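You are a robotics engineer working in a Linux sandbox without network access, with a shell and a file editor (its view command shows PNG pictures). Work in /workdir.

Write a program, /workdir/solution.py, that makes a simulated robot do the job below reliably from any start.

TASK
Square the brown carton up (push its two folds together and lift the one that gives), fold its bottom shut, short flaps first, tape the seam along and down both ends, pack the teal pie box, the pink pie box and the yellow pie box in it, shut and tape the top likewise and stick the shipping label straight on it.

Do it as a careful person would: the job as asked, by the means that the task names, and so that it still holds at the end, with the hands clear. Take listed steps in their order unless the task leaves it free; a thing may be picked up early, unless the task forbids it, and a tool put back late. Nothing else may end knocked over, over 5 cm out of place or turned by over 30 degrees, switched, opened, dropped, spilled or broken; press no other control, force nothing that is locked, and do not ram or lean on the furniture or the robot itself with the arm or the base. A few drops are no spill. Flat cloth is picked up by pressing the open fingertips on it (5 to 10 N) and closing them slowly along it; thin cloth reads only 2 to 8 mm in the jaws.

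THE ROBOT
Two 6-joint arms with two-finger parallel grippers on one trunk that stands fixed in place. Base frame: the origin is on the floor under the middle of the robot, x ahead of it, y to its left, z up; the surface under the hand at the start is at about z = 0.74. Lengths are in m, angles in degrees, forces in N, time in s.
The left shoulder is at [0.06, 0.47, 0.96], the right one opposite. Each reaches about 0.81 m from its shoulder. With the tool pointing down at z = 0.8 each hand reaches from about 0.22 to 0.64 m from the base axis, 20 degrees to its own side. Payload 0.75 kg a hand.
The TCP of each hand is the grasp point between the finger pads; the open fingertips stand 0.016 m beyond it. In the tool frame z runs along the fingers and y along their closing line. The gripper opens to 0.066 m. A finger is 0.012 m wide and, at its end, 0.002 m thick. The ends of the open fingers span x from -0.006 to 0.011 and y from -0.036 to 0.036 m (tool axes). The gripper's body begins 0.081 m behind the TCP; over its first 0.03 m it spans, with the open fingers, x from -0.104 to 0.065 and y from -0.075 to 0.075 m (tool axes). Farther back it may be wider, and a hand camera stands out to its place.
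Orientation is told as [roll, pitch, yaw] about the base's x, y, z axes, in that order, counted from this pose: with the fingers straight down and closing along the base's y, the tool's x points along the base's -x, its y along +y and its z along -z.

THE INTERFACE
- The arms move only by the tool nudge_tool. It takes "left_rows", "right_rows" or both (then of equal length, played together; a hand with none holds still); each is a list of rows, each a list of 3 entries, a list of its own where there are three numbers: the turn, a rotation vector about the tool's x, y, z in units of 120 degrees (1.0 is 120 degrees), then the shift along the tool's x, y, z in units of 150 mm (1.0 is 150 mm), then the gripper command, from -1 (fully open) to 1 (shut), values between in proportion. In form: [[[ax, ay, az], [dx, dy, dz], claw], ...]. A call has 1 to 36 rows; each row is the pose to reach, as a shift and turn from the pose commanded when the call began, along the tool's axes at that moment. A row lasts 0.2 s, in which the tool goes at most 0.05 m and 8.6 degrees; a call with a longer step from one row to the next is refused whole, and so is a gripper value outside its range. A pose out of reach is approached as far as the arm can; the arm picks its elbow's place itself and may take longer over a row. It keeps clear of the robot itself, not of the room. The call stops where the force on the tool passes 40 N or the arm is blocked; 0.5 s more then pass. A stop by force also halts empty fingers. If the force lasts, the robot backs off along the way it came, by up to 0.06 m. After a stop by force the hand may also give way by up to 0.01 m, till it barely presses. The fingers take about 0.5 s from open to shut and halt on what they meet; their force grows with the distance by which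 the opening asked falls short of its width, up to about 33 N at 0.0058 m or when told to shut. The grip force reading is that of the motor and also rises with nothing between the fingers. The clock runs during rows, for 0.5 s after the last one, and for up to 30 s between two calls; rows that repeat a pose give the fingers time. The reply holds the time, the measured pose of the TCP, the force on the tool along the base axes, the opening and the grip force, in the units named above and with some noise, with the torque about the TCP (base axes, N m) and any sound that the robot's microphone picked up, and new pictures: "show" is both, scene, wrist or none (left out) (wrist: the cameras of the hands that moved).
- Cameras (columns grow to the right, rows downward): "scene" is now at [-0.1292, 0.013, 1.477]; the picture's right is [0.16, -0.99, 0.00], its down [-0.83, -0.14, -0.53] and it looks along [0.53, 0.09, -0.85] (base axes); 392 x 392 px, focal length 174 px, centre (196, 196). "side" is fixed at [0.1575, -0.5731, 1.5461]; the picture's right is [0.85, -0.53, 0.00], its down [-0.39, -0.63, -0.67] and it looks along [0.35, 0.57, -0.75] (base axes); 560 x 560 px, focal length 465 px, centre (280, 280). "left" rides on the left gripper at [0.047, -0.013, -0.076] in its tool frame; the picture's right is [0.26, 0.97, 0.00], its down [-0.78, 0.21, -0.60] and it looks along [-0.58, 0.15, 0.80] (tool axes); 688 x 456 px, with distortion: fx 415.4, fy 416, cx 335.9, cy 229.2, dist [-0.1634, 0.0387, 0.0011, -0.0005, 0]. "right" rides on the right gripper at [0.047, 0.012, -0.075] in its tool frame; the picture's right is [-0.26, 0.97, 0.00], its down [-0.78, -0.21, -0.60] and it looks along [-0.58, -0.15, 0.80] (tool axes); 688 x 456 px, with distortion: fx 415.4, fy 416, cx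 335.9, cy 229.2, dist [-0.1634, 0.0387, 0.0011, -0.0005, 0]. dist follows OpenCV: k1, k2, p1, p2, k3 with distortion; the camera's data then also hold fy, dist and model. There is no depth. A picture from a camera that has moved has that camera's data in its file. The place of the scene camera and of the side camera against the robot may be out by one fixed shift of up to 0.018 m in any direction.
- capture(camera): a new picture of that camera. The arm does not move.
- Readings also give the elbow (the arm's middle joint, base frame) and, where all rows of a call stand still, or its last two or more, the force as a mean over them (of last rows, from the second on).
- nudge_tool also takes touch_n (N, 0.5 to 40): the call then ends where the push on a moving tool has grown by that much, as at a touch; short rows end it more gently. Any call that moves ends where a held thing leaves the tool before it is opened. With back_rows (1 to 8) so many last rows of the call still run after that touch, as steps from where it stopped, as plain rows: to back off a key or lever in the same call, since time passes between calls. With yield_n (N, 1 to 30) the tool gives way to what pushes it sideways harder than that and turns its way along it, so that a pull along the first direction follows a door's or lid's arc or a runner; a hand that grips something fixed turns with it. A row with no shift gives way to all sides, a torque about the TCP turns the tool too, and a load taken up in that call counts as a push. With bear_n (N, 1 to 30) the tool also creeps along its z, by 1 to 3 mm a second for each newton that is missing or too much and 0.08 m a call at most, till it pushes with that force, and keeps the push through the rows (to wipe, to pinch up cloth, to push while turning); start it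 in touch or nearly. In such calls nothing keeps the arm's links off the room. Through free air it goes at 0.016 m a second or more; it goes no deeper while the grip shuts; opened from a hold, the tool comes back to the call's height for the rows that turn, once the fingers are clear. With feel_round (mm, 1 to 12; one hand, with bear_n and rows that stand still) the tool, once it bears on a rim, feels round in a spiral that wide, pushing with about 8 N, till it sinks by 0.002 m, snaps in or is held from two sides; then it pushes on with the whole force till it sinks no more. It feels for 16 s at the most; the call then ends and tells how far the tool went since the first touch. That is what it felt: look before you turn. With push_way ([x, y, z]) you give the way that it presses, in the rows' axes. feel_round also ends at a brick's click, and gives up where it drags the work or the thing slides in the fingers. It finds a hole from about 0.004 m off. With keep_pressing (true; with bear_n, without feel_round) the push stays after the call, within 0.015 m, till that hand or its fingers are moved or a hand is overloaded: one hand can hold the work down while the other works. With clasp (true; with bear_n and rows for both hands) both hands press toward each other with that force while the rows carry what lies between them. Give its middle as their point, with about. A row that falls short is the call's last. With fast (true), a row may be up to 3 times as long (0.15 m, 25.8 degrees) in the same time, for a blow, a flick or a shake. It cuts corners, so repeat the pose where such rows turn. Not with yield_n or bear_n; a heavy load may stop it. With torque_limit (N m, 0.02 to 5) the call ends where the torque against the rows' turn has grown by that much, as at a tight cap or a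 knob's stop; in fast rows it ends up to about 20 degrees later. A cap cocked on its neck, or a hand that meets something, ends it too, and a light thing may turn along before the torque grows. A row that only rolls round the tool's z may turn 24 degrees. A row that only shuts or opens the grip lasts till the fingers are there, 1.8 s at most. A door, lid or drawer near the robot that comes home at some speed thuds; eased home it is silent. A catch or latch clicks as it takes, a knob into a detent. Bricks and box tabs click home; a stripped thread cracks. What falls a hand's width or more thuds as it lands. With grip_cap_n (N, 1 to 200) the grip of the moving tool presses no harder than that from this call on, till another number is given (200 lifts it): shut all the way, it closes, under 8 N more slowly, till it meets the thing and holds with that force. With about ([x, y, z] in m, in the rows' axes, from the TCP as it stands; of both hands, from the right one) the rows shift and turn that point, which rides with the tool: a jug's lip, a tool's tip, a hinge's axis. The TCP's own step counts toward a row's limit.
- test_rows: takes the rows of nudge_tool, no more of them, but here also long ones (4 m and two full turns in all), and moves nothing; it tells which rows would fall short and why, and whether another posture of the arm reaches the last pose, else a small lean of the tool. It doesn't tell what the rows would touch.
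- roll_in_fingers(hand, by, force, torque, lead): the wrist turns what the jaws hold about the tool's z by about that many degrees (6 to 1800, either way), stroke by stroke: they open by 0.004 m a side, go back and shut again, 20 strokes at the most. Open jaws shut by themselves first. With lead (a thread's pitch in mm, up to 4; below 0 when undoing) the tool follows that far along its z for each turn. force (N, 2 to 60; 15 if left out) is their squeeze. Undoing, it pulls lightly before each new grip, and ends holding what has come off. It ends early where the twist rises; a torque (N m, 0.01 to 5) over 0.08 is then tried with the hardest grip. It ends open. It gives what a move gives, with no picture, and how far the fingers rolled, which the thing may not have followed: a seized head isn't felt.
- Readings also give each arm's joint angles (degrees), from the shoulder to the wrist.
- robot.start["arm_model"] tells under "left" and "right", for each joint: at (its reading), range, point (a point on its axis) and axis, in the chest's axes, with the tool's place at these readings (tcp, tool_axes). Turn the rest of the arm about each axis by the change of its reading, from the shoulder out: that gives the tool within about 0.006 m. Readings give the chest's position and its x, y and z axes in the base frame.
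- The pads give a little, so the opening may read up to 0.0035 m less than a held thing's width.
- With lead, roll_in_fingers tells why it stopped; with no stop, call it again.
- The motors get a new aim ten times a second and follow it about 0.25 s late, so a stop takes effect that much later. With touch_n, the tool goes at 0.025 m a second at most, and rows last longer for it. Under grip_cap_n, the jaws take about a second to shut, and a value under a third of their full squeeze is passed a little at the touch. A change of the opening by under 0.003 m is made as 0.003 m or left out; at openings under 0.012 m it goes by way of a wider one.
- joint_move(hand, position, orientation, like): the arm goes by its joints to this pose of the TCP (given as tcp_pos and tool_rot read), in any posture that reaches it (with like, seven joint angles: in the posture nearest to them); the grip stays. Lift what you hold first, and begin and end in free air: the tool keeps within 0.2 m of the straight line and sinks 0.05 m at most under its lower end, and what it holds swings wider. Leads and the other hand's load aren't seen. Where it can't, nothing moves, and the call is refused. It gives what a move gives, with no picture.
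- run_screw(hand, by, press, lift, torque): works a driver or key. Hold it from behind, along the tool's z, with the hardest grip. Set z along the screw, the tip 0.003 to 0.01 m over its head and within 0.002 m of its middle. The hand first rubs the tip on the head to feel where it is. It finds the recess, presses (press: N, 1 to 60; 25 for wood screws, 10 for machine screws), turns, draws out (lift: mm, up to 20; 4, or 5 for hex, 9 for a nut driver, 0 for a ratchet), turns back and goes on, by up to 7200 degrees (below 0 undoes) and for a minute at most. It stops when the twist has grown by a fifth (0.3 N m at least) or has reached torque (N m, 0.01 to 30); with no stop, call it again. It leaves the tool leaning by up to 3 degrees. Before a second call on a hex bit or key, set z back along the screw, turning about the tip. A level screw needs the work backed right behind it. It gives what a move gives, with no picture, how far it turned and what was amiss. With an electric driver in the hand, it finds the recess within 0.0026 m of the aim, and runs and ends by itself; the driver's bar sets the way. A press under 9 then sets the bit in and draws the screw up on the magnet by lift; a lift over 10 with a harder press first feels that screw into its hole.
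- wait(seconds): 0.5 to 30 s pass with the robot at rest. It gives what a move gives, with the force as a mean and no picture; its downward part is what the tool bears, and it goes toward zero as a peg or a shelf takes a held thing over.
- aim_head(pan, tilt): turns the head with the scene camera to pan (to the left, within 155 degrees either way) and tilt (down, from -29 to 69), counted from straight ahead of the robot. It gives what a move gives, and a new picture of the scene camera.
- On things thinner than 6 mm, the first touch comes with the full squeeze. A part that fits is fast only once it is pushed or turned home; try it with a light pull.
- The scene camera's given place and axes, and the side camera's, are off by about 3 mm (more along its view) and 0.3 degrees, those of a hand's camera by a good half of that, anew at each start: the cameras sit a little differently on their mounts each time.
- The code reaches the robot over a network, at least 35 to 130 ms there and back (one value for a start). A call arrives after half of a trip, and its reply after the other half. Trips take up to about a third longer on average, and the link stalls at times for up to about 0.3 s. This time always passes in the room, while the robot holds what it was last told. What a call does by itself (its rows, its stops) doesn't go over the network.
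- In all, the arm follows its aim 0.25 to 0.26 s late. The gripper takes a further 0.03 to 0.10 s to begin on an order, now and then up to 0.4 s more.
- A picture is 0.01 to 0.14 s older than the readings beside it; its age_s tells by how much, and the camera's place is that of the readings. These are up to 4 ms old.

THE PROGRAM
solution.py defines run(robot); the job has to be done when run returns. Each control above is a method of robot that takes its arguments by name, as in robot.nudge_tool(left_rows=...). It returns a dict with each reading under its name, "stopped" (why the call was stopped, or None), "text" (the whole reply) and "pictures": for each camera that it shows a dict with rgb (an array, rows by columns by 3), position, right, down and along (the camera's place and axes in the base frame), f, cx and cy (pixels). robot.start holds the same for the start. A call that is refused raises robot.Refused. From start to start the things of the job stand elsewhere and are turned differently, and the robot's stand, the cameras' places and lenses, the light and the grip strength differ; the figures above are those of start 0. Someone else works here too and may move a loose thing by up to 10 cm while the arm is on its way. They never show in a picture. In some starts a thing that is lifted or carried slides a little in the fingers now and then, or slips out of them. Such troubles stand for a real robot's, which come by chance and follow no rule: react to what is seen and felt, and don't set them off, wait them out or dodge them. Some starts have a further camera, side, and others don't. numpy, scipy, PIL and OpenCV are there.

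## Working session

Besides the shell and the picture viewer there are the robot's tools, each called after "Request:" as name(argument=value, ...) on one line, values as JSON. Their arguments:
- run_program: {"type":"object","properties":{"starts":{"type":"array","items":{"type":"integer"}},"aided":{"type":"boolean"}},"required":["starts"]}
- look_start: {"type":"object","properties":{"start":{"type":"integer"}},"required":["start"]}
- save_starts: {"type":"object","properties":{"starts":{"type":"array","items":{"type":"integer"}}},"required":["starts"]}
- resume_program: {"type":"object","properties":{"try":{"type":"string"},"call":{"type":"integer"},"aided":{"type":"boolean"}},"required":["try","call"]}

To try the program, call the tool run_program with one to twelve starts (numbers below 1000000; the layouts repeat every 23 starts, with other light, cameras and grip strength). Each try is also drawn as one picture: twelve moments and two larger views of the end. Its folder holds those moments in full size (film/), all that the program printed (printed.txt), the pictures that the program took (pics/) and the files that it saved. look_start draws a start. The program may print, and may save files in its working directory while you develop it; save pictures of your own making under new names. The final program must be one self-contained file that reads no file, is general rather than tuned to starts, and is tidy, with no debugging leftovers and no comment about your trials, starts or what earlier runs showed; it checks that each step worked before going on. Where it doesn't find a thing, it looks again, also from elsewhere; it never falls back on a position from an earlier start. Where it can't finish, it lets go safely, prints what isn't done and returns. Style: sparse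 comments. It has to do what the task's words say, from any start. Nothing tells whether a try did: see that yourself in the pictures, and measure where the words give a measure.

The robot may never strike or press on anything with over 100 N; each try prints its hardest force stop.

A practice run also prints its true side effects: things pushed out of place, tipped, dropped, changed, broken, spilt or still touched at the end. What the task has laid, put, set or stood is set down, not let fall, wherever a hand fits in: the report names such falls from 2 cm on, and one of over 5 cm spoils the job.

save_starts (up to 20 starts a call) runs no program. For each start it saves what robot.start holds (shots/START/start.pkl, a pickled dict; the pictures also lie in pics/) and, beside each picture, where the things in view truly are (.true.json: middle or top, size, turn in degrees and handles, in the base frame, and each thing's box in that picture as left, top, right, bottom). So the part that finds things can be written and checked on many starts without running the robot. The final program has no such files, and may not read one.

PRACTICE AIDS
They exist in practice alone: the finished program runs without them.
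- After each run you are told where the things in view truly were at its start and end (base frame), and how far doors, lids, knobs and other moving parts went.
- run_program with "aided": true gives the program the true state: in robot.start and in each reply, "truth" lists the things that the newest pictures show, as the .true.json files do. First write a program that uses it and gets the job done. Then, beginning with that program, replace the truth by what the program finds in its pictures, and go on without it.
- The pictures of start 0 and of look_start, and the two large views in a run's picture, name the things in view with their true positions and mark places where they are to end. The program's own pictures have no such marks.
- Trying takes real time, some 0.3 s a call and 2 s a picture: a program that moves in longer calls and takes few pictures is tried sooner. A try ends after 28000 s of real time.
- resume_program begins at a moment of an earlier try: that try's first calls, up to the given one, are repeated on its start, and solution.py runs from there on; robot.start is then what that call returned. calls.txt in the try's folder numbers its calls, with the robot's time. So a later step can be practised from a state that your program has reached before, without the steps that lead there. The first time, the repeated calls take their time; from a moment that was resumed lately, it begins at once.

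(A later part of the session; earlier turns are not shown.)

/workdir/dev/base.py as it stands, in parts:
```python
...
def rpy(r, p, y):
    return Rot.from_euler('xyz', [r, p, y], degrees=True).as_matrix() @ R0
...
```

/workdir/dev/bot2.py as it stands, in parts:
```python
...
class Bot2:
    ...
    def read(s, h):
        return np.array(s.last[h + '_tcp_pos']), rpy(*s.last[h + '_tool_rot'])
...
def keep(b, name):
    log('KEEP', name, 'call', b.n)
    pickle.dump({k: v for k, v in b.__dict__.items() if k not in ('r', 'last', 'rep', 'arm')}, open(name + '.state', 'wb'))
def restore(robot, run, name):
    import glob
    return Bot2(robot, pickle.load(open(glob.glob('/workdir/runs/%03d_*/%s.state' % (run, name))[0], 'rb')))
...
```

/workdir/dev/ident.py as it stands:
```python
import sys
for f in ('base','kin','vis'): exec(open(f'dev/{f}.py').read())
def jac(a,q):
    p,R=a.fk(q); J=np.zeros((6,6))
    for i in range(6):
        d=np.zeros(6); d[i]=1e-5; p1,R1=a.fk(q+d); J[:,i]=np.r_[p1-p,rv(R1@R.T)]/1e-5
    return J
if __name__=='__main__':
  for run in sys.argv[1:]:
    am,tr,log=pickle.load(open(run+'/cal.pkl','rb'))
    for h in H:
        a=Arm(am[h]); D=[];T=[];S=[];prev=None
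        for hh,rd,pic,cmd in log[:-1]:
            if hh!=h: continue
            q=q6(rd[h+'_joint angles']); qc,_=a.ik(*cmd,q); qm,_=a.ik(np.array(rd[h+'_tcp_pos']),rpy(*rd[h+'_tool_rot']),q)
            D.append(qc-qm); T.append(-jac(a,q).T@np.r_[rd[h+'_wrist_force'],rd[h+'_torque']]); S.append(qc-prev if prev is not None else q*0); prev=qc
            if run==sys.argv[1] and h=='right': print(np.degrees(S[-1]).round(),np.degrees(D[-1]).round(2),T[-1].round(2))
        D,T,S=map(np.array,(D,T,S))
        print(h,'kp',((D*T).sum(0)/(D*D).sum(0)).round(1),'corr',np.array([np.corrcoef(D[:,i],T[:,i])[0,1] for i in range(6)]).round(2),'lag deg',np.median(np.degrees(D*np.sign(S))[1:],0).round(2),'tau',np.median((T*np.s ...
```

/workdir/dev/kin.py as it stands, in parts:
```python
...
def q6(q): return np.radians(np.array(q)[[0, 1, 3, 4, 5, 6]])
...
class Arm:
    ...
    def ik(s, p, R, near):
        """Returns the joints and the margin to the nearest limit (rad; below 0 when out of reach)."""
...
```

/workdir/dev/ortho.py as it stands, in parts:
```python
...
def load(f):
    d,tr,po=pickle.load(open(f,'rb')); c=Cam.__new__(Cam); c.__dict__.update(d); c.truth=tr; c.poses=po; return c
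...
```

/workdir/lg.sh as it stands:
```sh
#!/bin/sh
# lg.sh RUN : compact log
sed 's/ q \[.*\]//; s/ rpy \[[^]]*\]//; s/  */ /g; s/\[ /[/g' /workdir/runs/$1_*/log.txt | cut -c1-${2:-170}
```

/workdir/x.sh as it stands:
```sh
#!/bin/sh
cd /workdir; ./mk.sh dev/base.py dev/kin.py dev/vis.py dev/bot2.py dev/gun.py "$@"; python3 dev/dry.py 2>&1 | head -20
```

View /tmp/m.png

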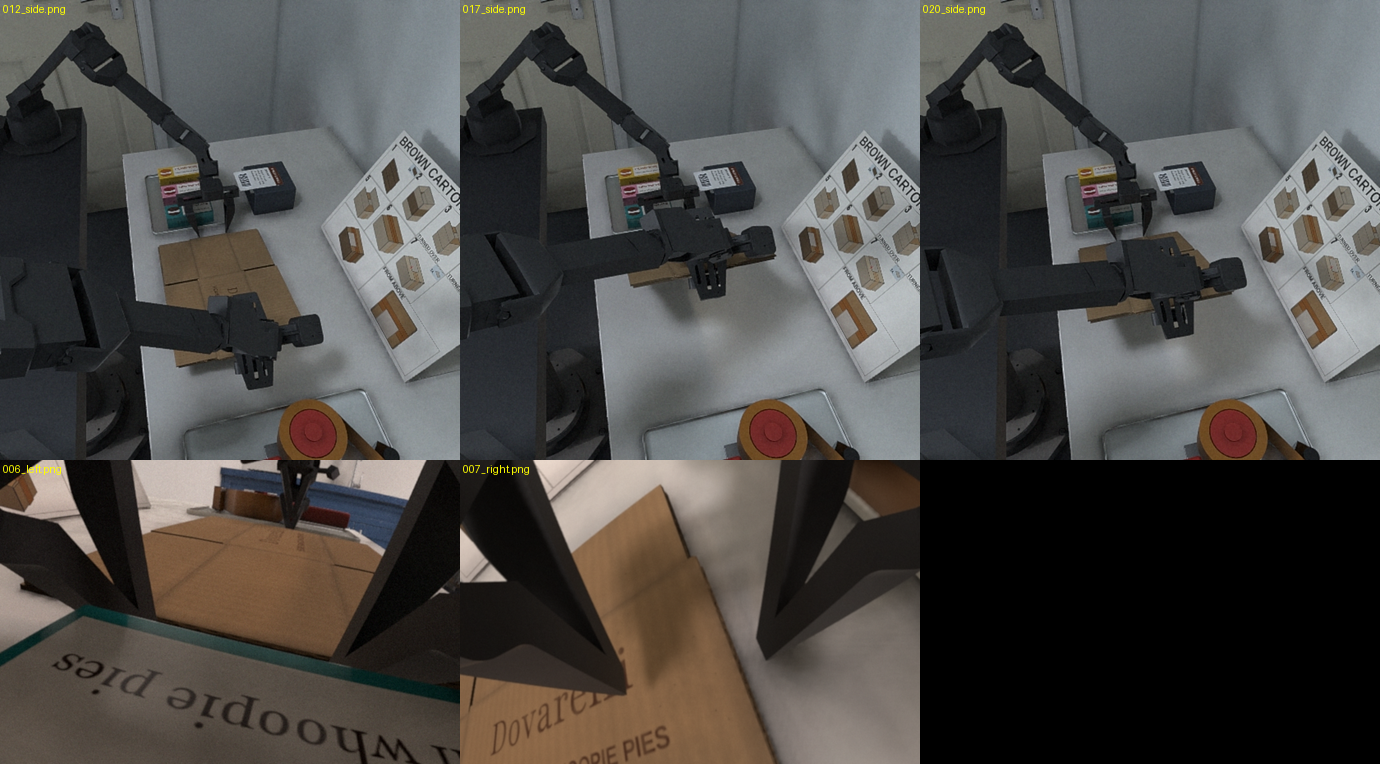

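```bash
cd /workdir
cat > dev/ident2.py <<'E'
import sys
exec(open('dev/ident.py').read().split("if __name__")[0])
am=pickle.load(open('shots/22/start.pkl','rb'))['arm_model']
def trace(run):
    import glob
    f=open(glob.glob('runs/%s_*/trace.pkl'%run)[0],'rb'); out=[]
    while True:
        try: out.append(pickle.load(f))
        except EOFError: return out
for h in H:
    a=Arm(am[h]); D=[];W=[];JJ=[]
    for run in sys.argv[1:]:
        qc=None
        for QS,rd in trace(run):
            if h in QS: qc=QS[h][-1]
            if qc is None: continue
            qm,_=a.ik(np.array(rd[h+'_tcp_pos']),rpy(*rd[h+'_tool_rot']),qc); qm=q6(rd[h+'_joint angles'])
            J=jac(a,qm); w=np.r_[rd[h+'_wrist_force'],rd[h+'_torque']]; D.append(qc-qm); W.append(w); JJ.append(J)
            if h=='right' and h in QS: print(run,np.degrees(D[-1]).round(1),(-J[:3].T@w[:3]).round(2),(-J[3:].T@w[3:]).round(2))
E
python3 dev/ident2.py 009 010 | sed 's/  */ /g'
```

```text
009 [ 0.3 0.6 -0.1 -0.9 -0.4 0.7] [ 0.1 0.81 0.39 0.05 -0.24 0. ] [-0.05 -0.23 -0.23 0.1 -0.24 0.04]
009 [-0.2 0.2 0. -1.1 -0.5 0.7] [-0.09 1.34 1.32 -0.06 0.32 0. ] [-0.06 -0.12 -0.12 0.08 -0.12 0.06]
009 [-0.1 0.3 -0.1 -1.5 -0.2 1. ] [-0.05 1.19 1.11 -0.04 0.31 0. ] [-0.08 -0.13 -0.13 0.12 -0.12 0.09]
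009 [-0.1 0.1 -0.4 -2.2 -0.3 1.7] [-0.32 0.46 -1.41 -0.05 -0.87 0. ] [-0.07 -0.19 -0.19 0.07 -0.19 0.07]
009 [ 0. -0. -0.3 -2.3 -0.3 1.7] [-0.05 0.03 -2.47 0.03 -1.34 0. ] [0.01 0.05 0.05 0.13 0.07 0.03]
009 [ 0.3 -1.7 -1.4 -1.1 0.2 0.8] [-0.3 -3.89 -2.53 -0.07 0.12 0. ] [-0. -0.1 -0.1 0.12 -0.1 0.01]
009 [ 0.7 -1.1 -1.6 -1.4 0.4 1. ] [ 0.13 -3.2 -2.03 0.09 0.37 0. ] [ 0. -0.14 -0.14 -0.05 -0.14 -0.01]
009 [ 0.4 -0.2 0. -0.5 -1. -0. ] [ 0.44 -0.27 -0.16 0.1 0.12 0. ] [-0.16 -0.23 -0.23 -0.01 -0.27 -0.06]
009 [ 0.2 -0.2 0.2 -0.1 -0.5 -1.2] [ 0.75 -0.11 0.06 0.04 0.29 0. ] [-0.27 -0.22 -0.22 0.04 -0.35 -0.03]
009 [ 0.2 0.3 0.4 0.3 -0.6 -1.4] [ 0.78 1.3 1.06 -0.19 0.23 0. ] [-0.19 -0.18 -0.18 0.03 -0.24 -0.04]
009 [ 0.2 0.8 0.6 -0.6 -0.5 -0. ] [ 0.37 3.98 3.06 -0.65 -0.08 0. ] [-0.17 -0.08 -0.08 0.13 -0.13 0.08]
009 [ 0.7 0.3 1.1 -0.8 -0.5 2.4] [ 1.23 3.03 4.39 -0.73 0.41 0. ] [-0.17 0.48 0.48 0.3 0.03 0.47]
009 [ 0. -1.2 -1. -0.8 0. -0.3] [ 0.25 -3.69 -2.23 0.36 0.15 0. ] [ 0.04 -0.15 -0.15 -0.19 -0.12 -0.21]
009 [-0.2 -0. -1.2 0.1 0.5 1.2] [-2.46 -2.36 -3.75 1.29 -2.14 0. ] [0.08 0.19 0.19 0.19 0.22 0.13]
009 [-0.3 -0.3 -0.6 0.3 0.4 1.4] [-3.15 -1.78 -3.19 1.09 -2.78 0. ] [0.13 0.28 0.28 0.19 0.29 0.17]
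009 [ 0.2 -2.5 0.3 0.2 0.1 1.2] [ 3.08 -3.95 0.9 0.43 3.8 0. ] [-0. 0.26 0.26 0.21 0.17 0.21]
010 [ 0.4 0.8 0.2 -0.7 -0.5 0.4] [0.19 1.34 1.14 0.07 0.1 0. ] [-0.06 -0.22 -0.22 0.07 -0.22 0.05]
010 [-0.4 0.3 0.3 -0.6 -0.4 0. ] [-0.06 1.49 1.46 -0.45 0.22 0. ] [-0.13 -0.13 -0.13 0.07 -0.17 0.04]
010 [-0.4 0.2 0.3 -0.9 -0.5 0.5] [ 0.44 1.44 0.98 -0.19 0.09 0. ] [-0.13 -0.16 -0.16 0.05 -0.22 0.02]
010 [ 0.5 0.3 -0.5 -0.7 -0.5 0.8] [ 0.33 0.15 -1.93 0.52 -0.95 0. ] [-0.16 -0.13 -0.13 0.09 -0.2 0.06]
010 [ 1.3 -1.2 -0.6 -0.7 0.1 0.8] [ 1.8 -2.95 -1.75 0.96 0.57 0. ] [ 0.11 0.13 0.13 -0.01 0.21 -0.02]
010 [ 1.7 -1.2 -0.7 -0.4 0.2 0.9] [ 1.91 -2.47 -1.34 0.9 0.58 0. ] [0.06 0.12 0.12 0.03 0.17 0.02]
010 [ 1. -1.3 -0.4 -0.3 0.1 0.5] [ 0.55 -2.5 -1.51 0.59 0.16 0. ] [ 0.11 0.16 0.16 -0.04 0.19 -0.01]
010 [ 0.7 -0.8 -0.7 -0.5 0.2 0.4] [ 0.37 -2.05 -1.66 0.54 -0.19 0. ] [ 0.11 0.2 0.2 -0.1 0.2 -0.01]
010 [ 3.5 0.8 -0.3 -0.1 -0.5 1.2] [ 3.39 2.67 -1.71 1.18 -1.73 0. ] [-0.07 0.12 0.12 -0.1 0.03 0.08]
010 [-0. -1.7 0.6 -0.5 -0.2 0.5] [ 0.91 -1.21 2. -0.16 1.93 0. ] [0.07 0.19 0.19 0.1 0.23 0.05]
```

```bash
cd /workdir; ls; ls dev; cat x.sh mk.sh lg.sh
```

```text
__pycache__
dev
lg.sh
mk.sh
pics
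runs
shots
solution.py
start0
x.sh
base.py
bot2.py
cal1.py
cal2.py
dry.py
e1.py
e2.py
e3.py
e4.py
e5.py
gun.py
ident.py
ident2.py
kin.py
mont.py
ortho.py
plan1.py
vis.py
#!/bin/sh
cd /workdir; ./mk.sh dev/base.py dev/kin.py dev/vis.py dev/bot2.py dev/gun.py "$@"; python3 dev/dry.py 2>&1 | head -20
#!/bin/sh
cd /workdir; cat "$@" > solution.py; python3 -m py_compile solution.py
#!/bin/sh
# lg.sh RUN : compact log
sed 's/ q \[.*\]//; s/ rpy \[[^]]*\]//; s/  */ /g; s/\[ /[/g' /workdir/runs/$1_*/log.txt | cut -c1-${2:-170}
```

```bash
cd /workdir; cat dev/base.py dev/kin.py dev/vis.py dev/bot2.py dev/gun.py dev/e5.py
```

```text
import numpy as np, cv2, json, time, pickle
from scipy.spatial.transform import Rotation as Rot
np.set_printoptions(precision=4, suppress=True, linewidth=200)
R0 = np.diag([-1.0, 1.0, -1.0])
def rpy(r, p, y):
    return Rot.from_euler('xyz', [r, p, y], degrees=True).as_matrix() @ R0
def to_rpy(R):
    return Rot.from_matrix(R @ R0).as_euler('xyz', degrees=True)
def rv(R):
    return Rot.from_matrix(R).as_rotvec()
def ex(v):
    return Rot.from_rotvec(v).as_matrix()
def unit(v):
    v = np.asarray(v, float); return v / np.linalg.norm(v)
def axes(z, y):
    z = unit(z); y = np.asarray(y, float); y = unit(y - z * (y @ z))
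    return np.column_stack([np.cross(y, z), y, z])
H = ('left', 'right')
class Bot:
    def __init__(s, robot):
        s.r = robot; s.last = robot.start
        s.cmd = {h: s.pose(h) for h in H}
        s.claw = {h: -1.0 for h in H}
    def pose(s, h):
        return np.array(s.last[h + '_tcp_pos']), rpy(*s.last[h + '_tool_rot'])
    def show(s, tag, hs=H):
        for h in hs:
            p, R = s.pose(h); cp, cR = s.cmd[h]
            print(tag, 't%.1f' % s.last['t'], h[0], 'p', p, 'rpy', to_rpy(R).round(1), 'dp', ((p - cp) * 1000).round(1), 'dR', np.degrees(rv(R @ cR.T)).round(1), 'F', s.last[h + '_wrist_force'], 'w', s.last[h + '_width'], 'g', s.last[h + '_grasp_force'], 'q', s.last[h + '_joint angles'], s.last['stopped'] or '')
    def rows(s, h, path):
        cp, cR = s.cmd[h]
        return [[(np.degrees(rv(cR.T @ R)) / 120).tolist(), (cR.T @ (p - cp) / 0.15).tolist(), float(c)] for p, R, c in path]
    def play(s, paths, **kw):
        n = max(len(p) for p in paths.values())
        paths = {h: p + [p[-1]] * (n - len(p)) for h, p in paths.items()}
        for i in range(0, n, 36):
            s.last = s.r.nudge_tool(**{h + '_rows': s.rows(h, p[i:i + 36]) for h, p in paths.items()}, **kw)
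            for h, p in paths.items():
                e = p[i:i + 36][-1]; s.cmd[h] = (e[0], e[1]); s.claw[h] = e[2]
            if s.last['stopped']:
                print('STOP', s.last['stopped']); return False
        return True
    def go(s, step=0.04, turn=8, hold=0, kw={}, **t):
        n = 1; T = {}
        for h, v in t.items():
            cp, cR = s.cmd[h]
            p = cp if v[0] is None else np.array(v[0], float); R = cR if len(v) < 2 or v[1] is None else v[1]
            c = s.claw[h] if len(v) < 3 else v[2]
            T[h] = (p, R, c)
            n = max(n, int(np.ceil(np.linalg.norm(p - cp) / step)), int(np.ceil(np.degrees(np.linalg.norm(rv(cR.T @ R))) / turn)))
        P = {}
        for h, (p, R, c) in T.items():
            cp, cR = s.cmd[h]; w = rv(cR.T @ R)
            P[h] = [(cp + (p - cp) * k / n, cR @ ex(w * k / n), c) for k in range(1, n + 1)] + [(p, R, c)] * hold
        return s.play(P, **kw)
    def cap(s, cam):
        r = s.r.capture(camera=cam); s.rep = r
        return r['pictures'][cam]
def cam_pose(h, at, dirn, dist, up):
    c = np.array([0.047, -0.013 if h == 'left' else 0.012, -0.076]); sg = 1 if h == 'left' else -1
    al = unit([-0.58, 0.15 * sg, 0.80]); ri = unit([0.26 * sg, 0.97, 0]); ri = unit(ri - al * (ri @ al)); dn = np.cross(al, ri)
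    a = unit(dirn); d = -np.array(up, float); d = unit(d - a * (d @ a)); r = np.cross(d, a)
    R = np.column_stack([r, d, a]) @ np.column_stack([ri, dn, al]).T
    return np.array(at) - a * dist - R @ c, R
def rz(t): c, s = np.cos(t), np.sin(t); return np.array([[c, -s, 0], [s, c, 0], [0, 0, 1]])
def ry(t): c, s = np.cos(t), np.sin(t); return np.array([[c, 0, s], [0, 1, 0], [-s, 0, c]])
def rx(t): c, s = np.cos(t), np.sin(t); return np.array([[1, 0, 0], [0, c, -s], [0, s, c]])
def q6(q): return np.radians(np.array(q)[[0, 1, 3, 4, 5, 6]])
def wrap(a): return (a + np.pi) % (2 * np.pi) - np.pi
class Arm:
    def __init__(s, m, chest=(0, 0, 0.96)):
        s.rng = q6(m['range']); s.sg = np.sign(m['axis'][0][2]); s.sh = np.array(m['point'][1]) + chest
        s.up = np.array([0.05955, 0, 0.3]); s.fore = 0.3; s.hand = 0.1998
    def fk(s, q, full=False):
        A = rz(s.sg * q[0]) @ ry(q[1]); el = s.sh + A @ s.up
        B = A @ ry(q[2]); w = el + B[:, 2] * s.fore
        R = B @ rz(s.sg * q[3]) @ ry(q[4]) @ rz(s.sg * q[5])
        p = w + R[:, 2] * s.hand
        return (p, R, el, w) if full else (p, R)
    def ik(s, p, R, near):
        """Returns the joints and the margin to the nearest limit (rad; below 0 when out of reach)."""
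        d = p - R[:, 2] * s.hand - s.sh; r = np.hypot(d[0], d[1]); L = np.hypot(r, d[2])
        a = np.linalg.norm(s.up); bend = np.arctan2(s.up[0], s.up[2])
        c = (L * L - a * a - s.fore ** 2) / (2 * a * s.fore); e = np.arccos(np.clip(c, -1, 1))
        az = np.arctan2(d[1], d[0])
        q2 = np.arctan2(r, d[2]) - np.arctan2(s.fore * np.sin(e), a + s.fore * np.cos(e)) - bend; q3 = e + bend
        W = (rz(az) @ ry(q2 + q3)).T @ R
        q5 = np.arccos(np.clip(W[2, 2], -1, 1)); best = None
        for f in (1, -1):
            q4 = np.arctan2(f * W[1, 2], f * W[0, 2]); V = (rz(q4) @ ry(f * q5)).T @ W
            q = np.array([s.sg * az, q2, q3, s.sg * q4, f * q5, s.sg * np.arctan2(V[1, 0], V[0, 0])])
            q[[3, 5]] = near[[3, 5]] + wrap(q[[3, 5]] - near[[3, 5]])
            k = np.abs(q - near)[3:].sum()
            if best is None or k < best[0]: best = (k, q)
        q = best[1]
        return q, min((q - s.rng[:, 0]).min(), (s.rng[:, 1] - q).min(), e if c < 1 else (1 - c) * 5)
class Cam:
    """Pinhole camera with OpenCV distortion; R's columns are right, down, along."""
    def __init__(s, pic):
        s.p = np.array(pic['position'], float)
        u, _, vt = np.linalg.svd(np.column_stack([pic['right'], pic['down'], pic['along']])); s.R = u @ vt
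        s.f = np.array([pic['f'], pic.get('fy', pic['f'])]); s.c = np.array([pic['cx'], pic['cy']]) - 0.5
        s.d = np.array(pic['dist'], float) if pic.get('dist') is not None else np.zeros(5)
        s.rgb = pic['rgb']
    def pix(s, X):
        z = np.maximum(X[..., 2:], 1e-3); x = X[..., :2] / z
        r2 = np.minimum((x ** 2).sum(-1, keepdims=True), 2.0); k1, k2, p1, p2, k3 = s.d
        a, b = x[..., :1], x[..., 1:]
        t = np.concatenate([2 * p1 * a * b + p2 * (r2 + 2 * a * a), p1 * (r2 + 2 * b * b) + 2 * p2 * a * b], -1)
        return (x * (1 + r2 * (k1 + r2 * (k2 + r2 * k3))) + t) * s.f + s.c
    def proj(s, P):
        return s.pix((np.asarray(P, float) - s.p) @ s.R)
    def ray(s, uv):
        uv = np.asarray(uv, float); x = (uv - s.c) / s.f
        for _ in range(12):
            x = x + (uv - s.pix(np.concatenate([x, np.ones_like(x[..., :1])], -1))) / s.f
        return np.concatenate([x, np.ones_like(x[..., :1])], -1) @ s.R.T
    def on(s, uv, z):
        r = s.ray(uv); return s.p + r * ((z - s.p[2]) / r[..., 2:])
def bil(img, uv):
    m = uv.astype(np.float32); sh = m.shape[:-1]; m = m.reshape(-1, m.shape[-2], 2)
    o = cv2.remap(img, m[..., 0], m[..., 1], cv2.INTER_LINEAR, borderMode=cv2.BORDER_REPLICATE)
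    return o.reshape(sh + img.shape[2:])
TRACE = open('trace.pkl', 'wb')
LOG = open('log.txt', 'w')
def log(*a):
    print(*a, file=LOG, flush=True)
DQ = {'left': [-0.39, -0.03, -0.22, -0.22, 1.79, 1.26], 'right': [0.57, 0.32, -0.4, -1.32, 0.01, -2.37]}
CM = {'left': [-2.7, 1.4, 0.3], 'right': [-1.8, -0.2, 0]}
AM = None
class Bot2:
    def __init__(s, robot, state=None):
        s.r = robot; s.last = robot.start
        if state:
            s.__dict__.update(state); s.arm = {h: Arm(s.am[h]) for h in H}; return
        s.am = robot.start['arm_model']
        s.arm = {h: Arm(robot.start['arm_model'][h]) for h in H}
        s.dq = {h: np.radians(DQ[h]) for h in H}
        s.cmd = {h: s.read(h) for h in H}
        s.q = {h: q6(s.last[h + '_joint angles']) + s.dq[h] for h in H}
        s.aim = {h: s.pose(h) for h in H}
        s.claw = {h: -1.0 for h in H}
    def read(s, h):
        return np.array(s.last[h + '_tcp_pos']), rpy(*s.last[h + '_tool_rot'])
    def corr(s, h):
        q = q6(s.last[h + '_joint angles']); p0, R0_ = s.arm[h].fk(q); p1, R1 = s.arm[h].fk(q + s.dq[h])
        return p0, p1, R1 @ R0_.T
    def pose(s, h):
        p, R = s.read(h); p0, p1, D = s.corr(h)
        return p1 + D @ (p - p0), D @ R
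    def show(s, tag, hs=H):
        for h in hs:
            p, R = s.pose(h); cp, cR = s.aim[h]
            log(tag, 'c%d t%.1f' % (s.n, s.last['t']), h[0], 'p', p.round(3), 'rpy', to_rpy(R).round(), 'dp', ((p - cp) * 1000).round(1), 'dR', np.degrees(rv(R @ cR.T)).round(1), 'F', s.last[h + '_wrist_force'], 'w', s.last[h + '_width'], 'g', s.last[h + '_grasp_force'], 'q', np.degrees(q6(s.last[h + '_joint angles'])).round().astype(int), s.last['stopped'] or '')
    n = 0
    def play(s, paths, **kw):
        n = max(len(p) for p in paths.values())
        paths = {h: p + [p[-1]] * (n - len(p)) for h, p in paths.items()}
        for i in range(0, n, 36):
            rows = {}; end = {}; QS = {}
            for h, path in paths.items():
                cp, cR = s.cmd[h]; q = s.q[h]; rr = []; qs = []
                for p, R, c in path[i:i + 36]:
                    q, e = s.arm[h].ik(p, R, q)
                    if e < 0: log('UNREACH', h, p, to_rpy(R).round(), round(e, 4), np.degrees(q).round())
                    qs.append(q - s.dq[h])
                    mp, mR = s.arm[h].fk(q - s.dq[h])
                    rr.append([(np.degrees(rv(cR.T @ mR)) / 120).tolist(), (cR.T @ (mp - cp) / 0.15).tolist(), float(c)])
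                rows[h + '_rows'] = rr; QS[h] = qs; end[h] = (q, (mp, mR), (p, R), c)
            s.last = s.r.nudge_tool(**rows, **kw); s.n += 1
            pickle.dump((QS, {k: v for k, v in s.last.items() if k not in ('pictures', 'text', 'truth')}), TRACE); TRACE.flush()
            extra = [l for l in s.last['text'].split('\n') if l and not l.startswith(('left', 'right', 'chest', 'head', 't:', 'pictures'))]
            if extra: log('TEXT', extra)
            for h, (q, m, a, c) in end.items():
                s.q[h], s.cmd[h], s.aim[h], s.claw[h] = q, m, a, c
            if s.last['stopped']:
                log('STOP', s.last['stopped'])
                for h in end: s.sync(h)
                return False
        return True
    def sync(s, h):
        s.cmd[h] = s.read(h); s.aim[h] = s.pose(h); s.q[h] = q6(s.last[h + '_joint angles']) + s.dq[h]
    def line(s, a, b, c, n):
        w = rv(a[1].T @ b[1])
        return [(a[0] + (b[0] - a[0]) * k / n, a[1] @ ex(w * k / n), c) for k in range(1, n + 1)]
    def go(s, step=0.04, turn=7.5, hold=0, kw={}, **t):
        n = 1; T = {}
        for h, v in t.items():
            cp, cR = s.aim[h]
            p = cp if v[0] is None else np.array(v[0], float); R = cR if len(v) < 2 or v[1] is None else v[1]
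            T[h] = (p, R, s.claw[h] if len(v) < 3 else v[2])
            n = max(n, int(np.ceil(np.linalg.norm(p - cp) / step)), int(np.ceil(np.degrees(np.linalg.norm(rv(cR.T @ R))) / turn)))
        return s.play({h: s.line(s.aim[h], v[:2], v[2], n) + [v] * hold for h, v in T.items()}, **kw)
    def cap(s, cam, tag=None):
        r = s.r.capture(camera=cam); s.rep = r; s.n += 1
        c = Cam(r['pictures'][cam])
        if cam in H:
            p0, p1, D = s.corr(cam); c.p = p1 + D @ (c.p - p0) + s.pose(cam)[1] @ np.array(CM[cam]) / 1000; c.R = D @ c.R
        if tag: pickle.dump((c.__dict__, r.get('truth'), {h: s.pose(h) for h in H}), open('%s.pkl' % tag, 'wb'))
        return c
    def truth(s, *keys, rep=None):
        for t in (rep or s.last).get('truth', []):
            if any(k in t['name'] for k in keys):
                log('  T', t['name'].replace('brown carton', 'C'), *[t[k] for k in ('centre', 'top', 'now') if k in t], *['%s %s' % (k, t[k]) for k in ('yaw', 'tilt') if k in t])
def op(w): return float(np.clip(1 - 2 * w / 0.066, -1, 1))
def solve(b, h, p, R):
    """The posture with most room to the limits that is near the present one."""
    best = None
    for n4 in (-1.5, 0, 1.5):
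        for n5 in (-1, 1):
            for n6 in (-2, 0, 2):
                q, m = b.arm[h].ik(np.array(p, float), R, np.array([0, 0, 0, n4, n5, n6]))
                k = np.abs(q - b.q[h]).sum() + 10 * max(0, 0.5 - m) + 2 * max(0, abs(q[3]) - 1.6)
                if best is None or k < best[0]: best = (k, q)
    return best[1]
def jgo(b, hold=1, **t):
    """Straight in joint space, as rows."""
    Q = {h: solve(b, h, *v[:2]) for h, v in t.items()}
    for h in t:
        if Q[h][4] * b.q[h][4] < 0: log('CROSS', h, np.degrees(b.q[h]).round(), np.degrees(Q[h]).round())
    n = 1
    while True:
        P = {h: [b.arm[h].fk(b.q[h] + (Q[h] - b.q[h]) * k / n) for k in range(n + 1)] for h in t}
        if all(np.linalg.norm(a[0] - c[0]) < 0.04 and np.linalg.norm(rv(a[1].T @ c[1])) < 0.125 for p in P.values() for a, c in zip(p, p[1:])) and all(abs(Q[h] - b.q[h]).max() / n < 0.15 for h in t): break
        n += 1
    return b.play({h: [(*x, t[h][2] if len(t[h]) > 2 else b.claw[h]) for x in P[h][1:] + P[h][-1:] * hold] for h in t})
def keep(b, name):
    log('KEEP', name, 'call', b.n)
    pickle.dump({k: v for k, v in b.__dict__.items() if k not in ('r', 'last', 'rep', 'arm')}, open(name + '.state', 'wb'))
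def restore(robot, run, name):
    import glob
    return Bot2(robot, pickle.load(open(glob.glob('/workdir/runs/%03d_*/%s.state' % (run, name))[0], 'rb')))
def ang(b, rep=None):
    T = {t['name'].replace('brown carton', '').strip(): t for t in (rep or b.last).get('truth', [])}
    s = ' '.join('%s=%.0f' % (''.join(w[0] for w in k.split()), t['now']) for k, t in sorted(T.items()) if 'now' in t)
    c = T.get('')
    log('   ', s, *((c['centre'], c['yaw'], c['tilt']) if c else ()))
def tip(p, R, y=0.0, x=0.0):
    return np.array(p, float) - R @ [x, y, 0.017], R
Z = np.array([0, 0, 1.0])
def hd(a): return np.array([np.cos(np.radians(a)), np.sin(np.radians(a)), 0])
def gunR(psi, phi):
    M = hd(psi); f = np.radians(phi)
    u = -Z * np.cos(f) - M * np.sin(f); v = -Z * np.sin(f) + M * np.cos(f)
    return np.column_stack([u, -v, np.cross(Z, M)])
GP, GR = np.array([-0.1957, 0.033, -0.0028]), rpy(0, -39, 0)
def hand(p, R): return np.array(p) + R @ GP, R @ GR
def take_gun(b, o=(0.6415, -0.52, 0.773)):
    p, R = np.array(o) + [-0.187, 0.033, -0.002], rpy(0, -10, 0)
    b.go(right=(p - R[:, 2] * 0.07 + Z * 0.04, R, op(0.05))); b.go(right=(p - R[:, 2] * 0.05,)); b.go(right=(p,), step=0.01, hold=2); b.show('at', ['right'])
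    b.go(right=(p, R, 1), hold=4); b.show('grip', ['right']); b.cap('right', 'grip')
    b.go(right=(p + Z * 0.2,), step=0.015, hold=3); b.show('lift', ['right']); b.cap('right', 'lift'); b.truth('tape', rep=b.rep)
def run(robot):
    b = Bot2(robot)
    b.go(left=([0.42,0.15,0.95],rpy(0,0,0)), right=([0.42,-0.33,0.95],rpy(0,0,0)))
    t=np.radians(30); RL=axes([0,-np.sin(t),-np.cos(t)],[1,0,0]); RR=axes([0,np.sin(t),-np.cos(t)],[0,1,0])
    w=0.05
    jgo(b,left=tip([0.465,0.055,0.80],RL), right=(*tip([0.465,-0.335,0.80],RR,-w/2),op(w)))
    b.go(left=tip([0.465,0.053,0.744],RL), right=tip([0.465,-0.335,0.741],RR,-w/2),step=0.01,hold=2); b.show('down'); b.cap('side'); b.cap('left'); b.cap('right')
    b.go(left=tip([0.465,0.044,0.744],RL), right=tip([0.465,-0.312,0.741],RR,-w/2),step=0.004,hold=2); b.show('in'); ang(b)
    def L(th):
        a=np.radians(th); C=np.array([0.465,-0.17-0.152*np.cos(a),0.742+0.152*np.sin(a)])
        h=min(0.006+th*0.0005,0.02)
        return C+[0,h/np.tan(max(a,np.radians(55)))+0.004,-h]
    for a,c in ((3,15),(15,30),(30,50),(50,70),(70,90)):
        b.play({'right':[(*tip(L(th),RR,-w/2),op(w)) for th in np.linspace(a,c,8)]}); b.show(str(c)); ang(b)
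        if c in(30,90): b.cap('side'); ang(b,b.rep)
    keep(b,'sq90')
    b.go(right=tip(L(90)+[0,-0.10,0.02],RR,-w/2),step=0.01,hold=3); ang(b); b.cap('side'); ang(b,b.rep)
    b.last=robot.wait(seconds=10); ang(b)
```

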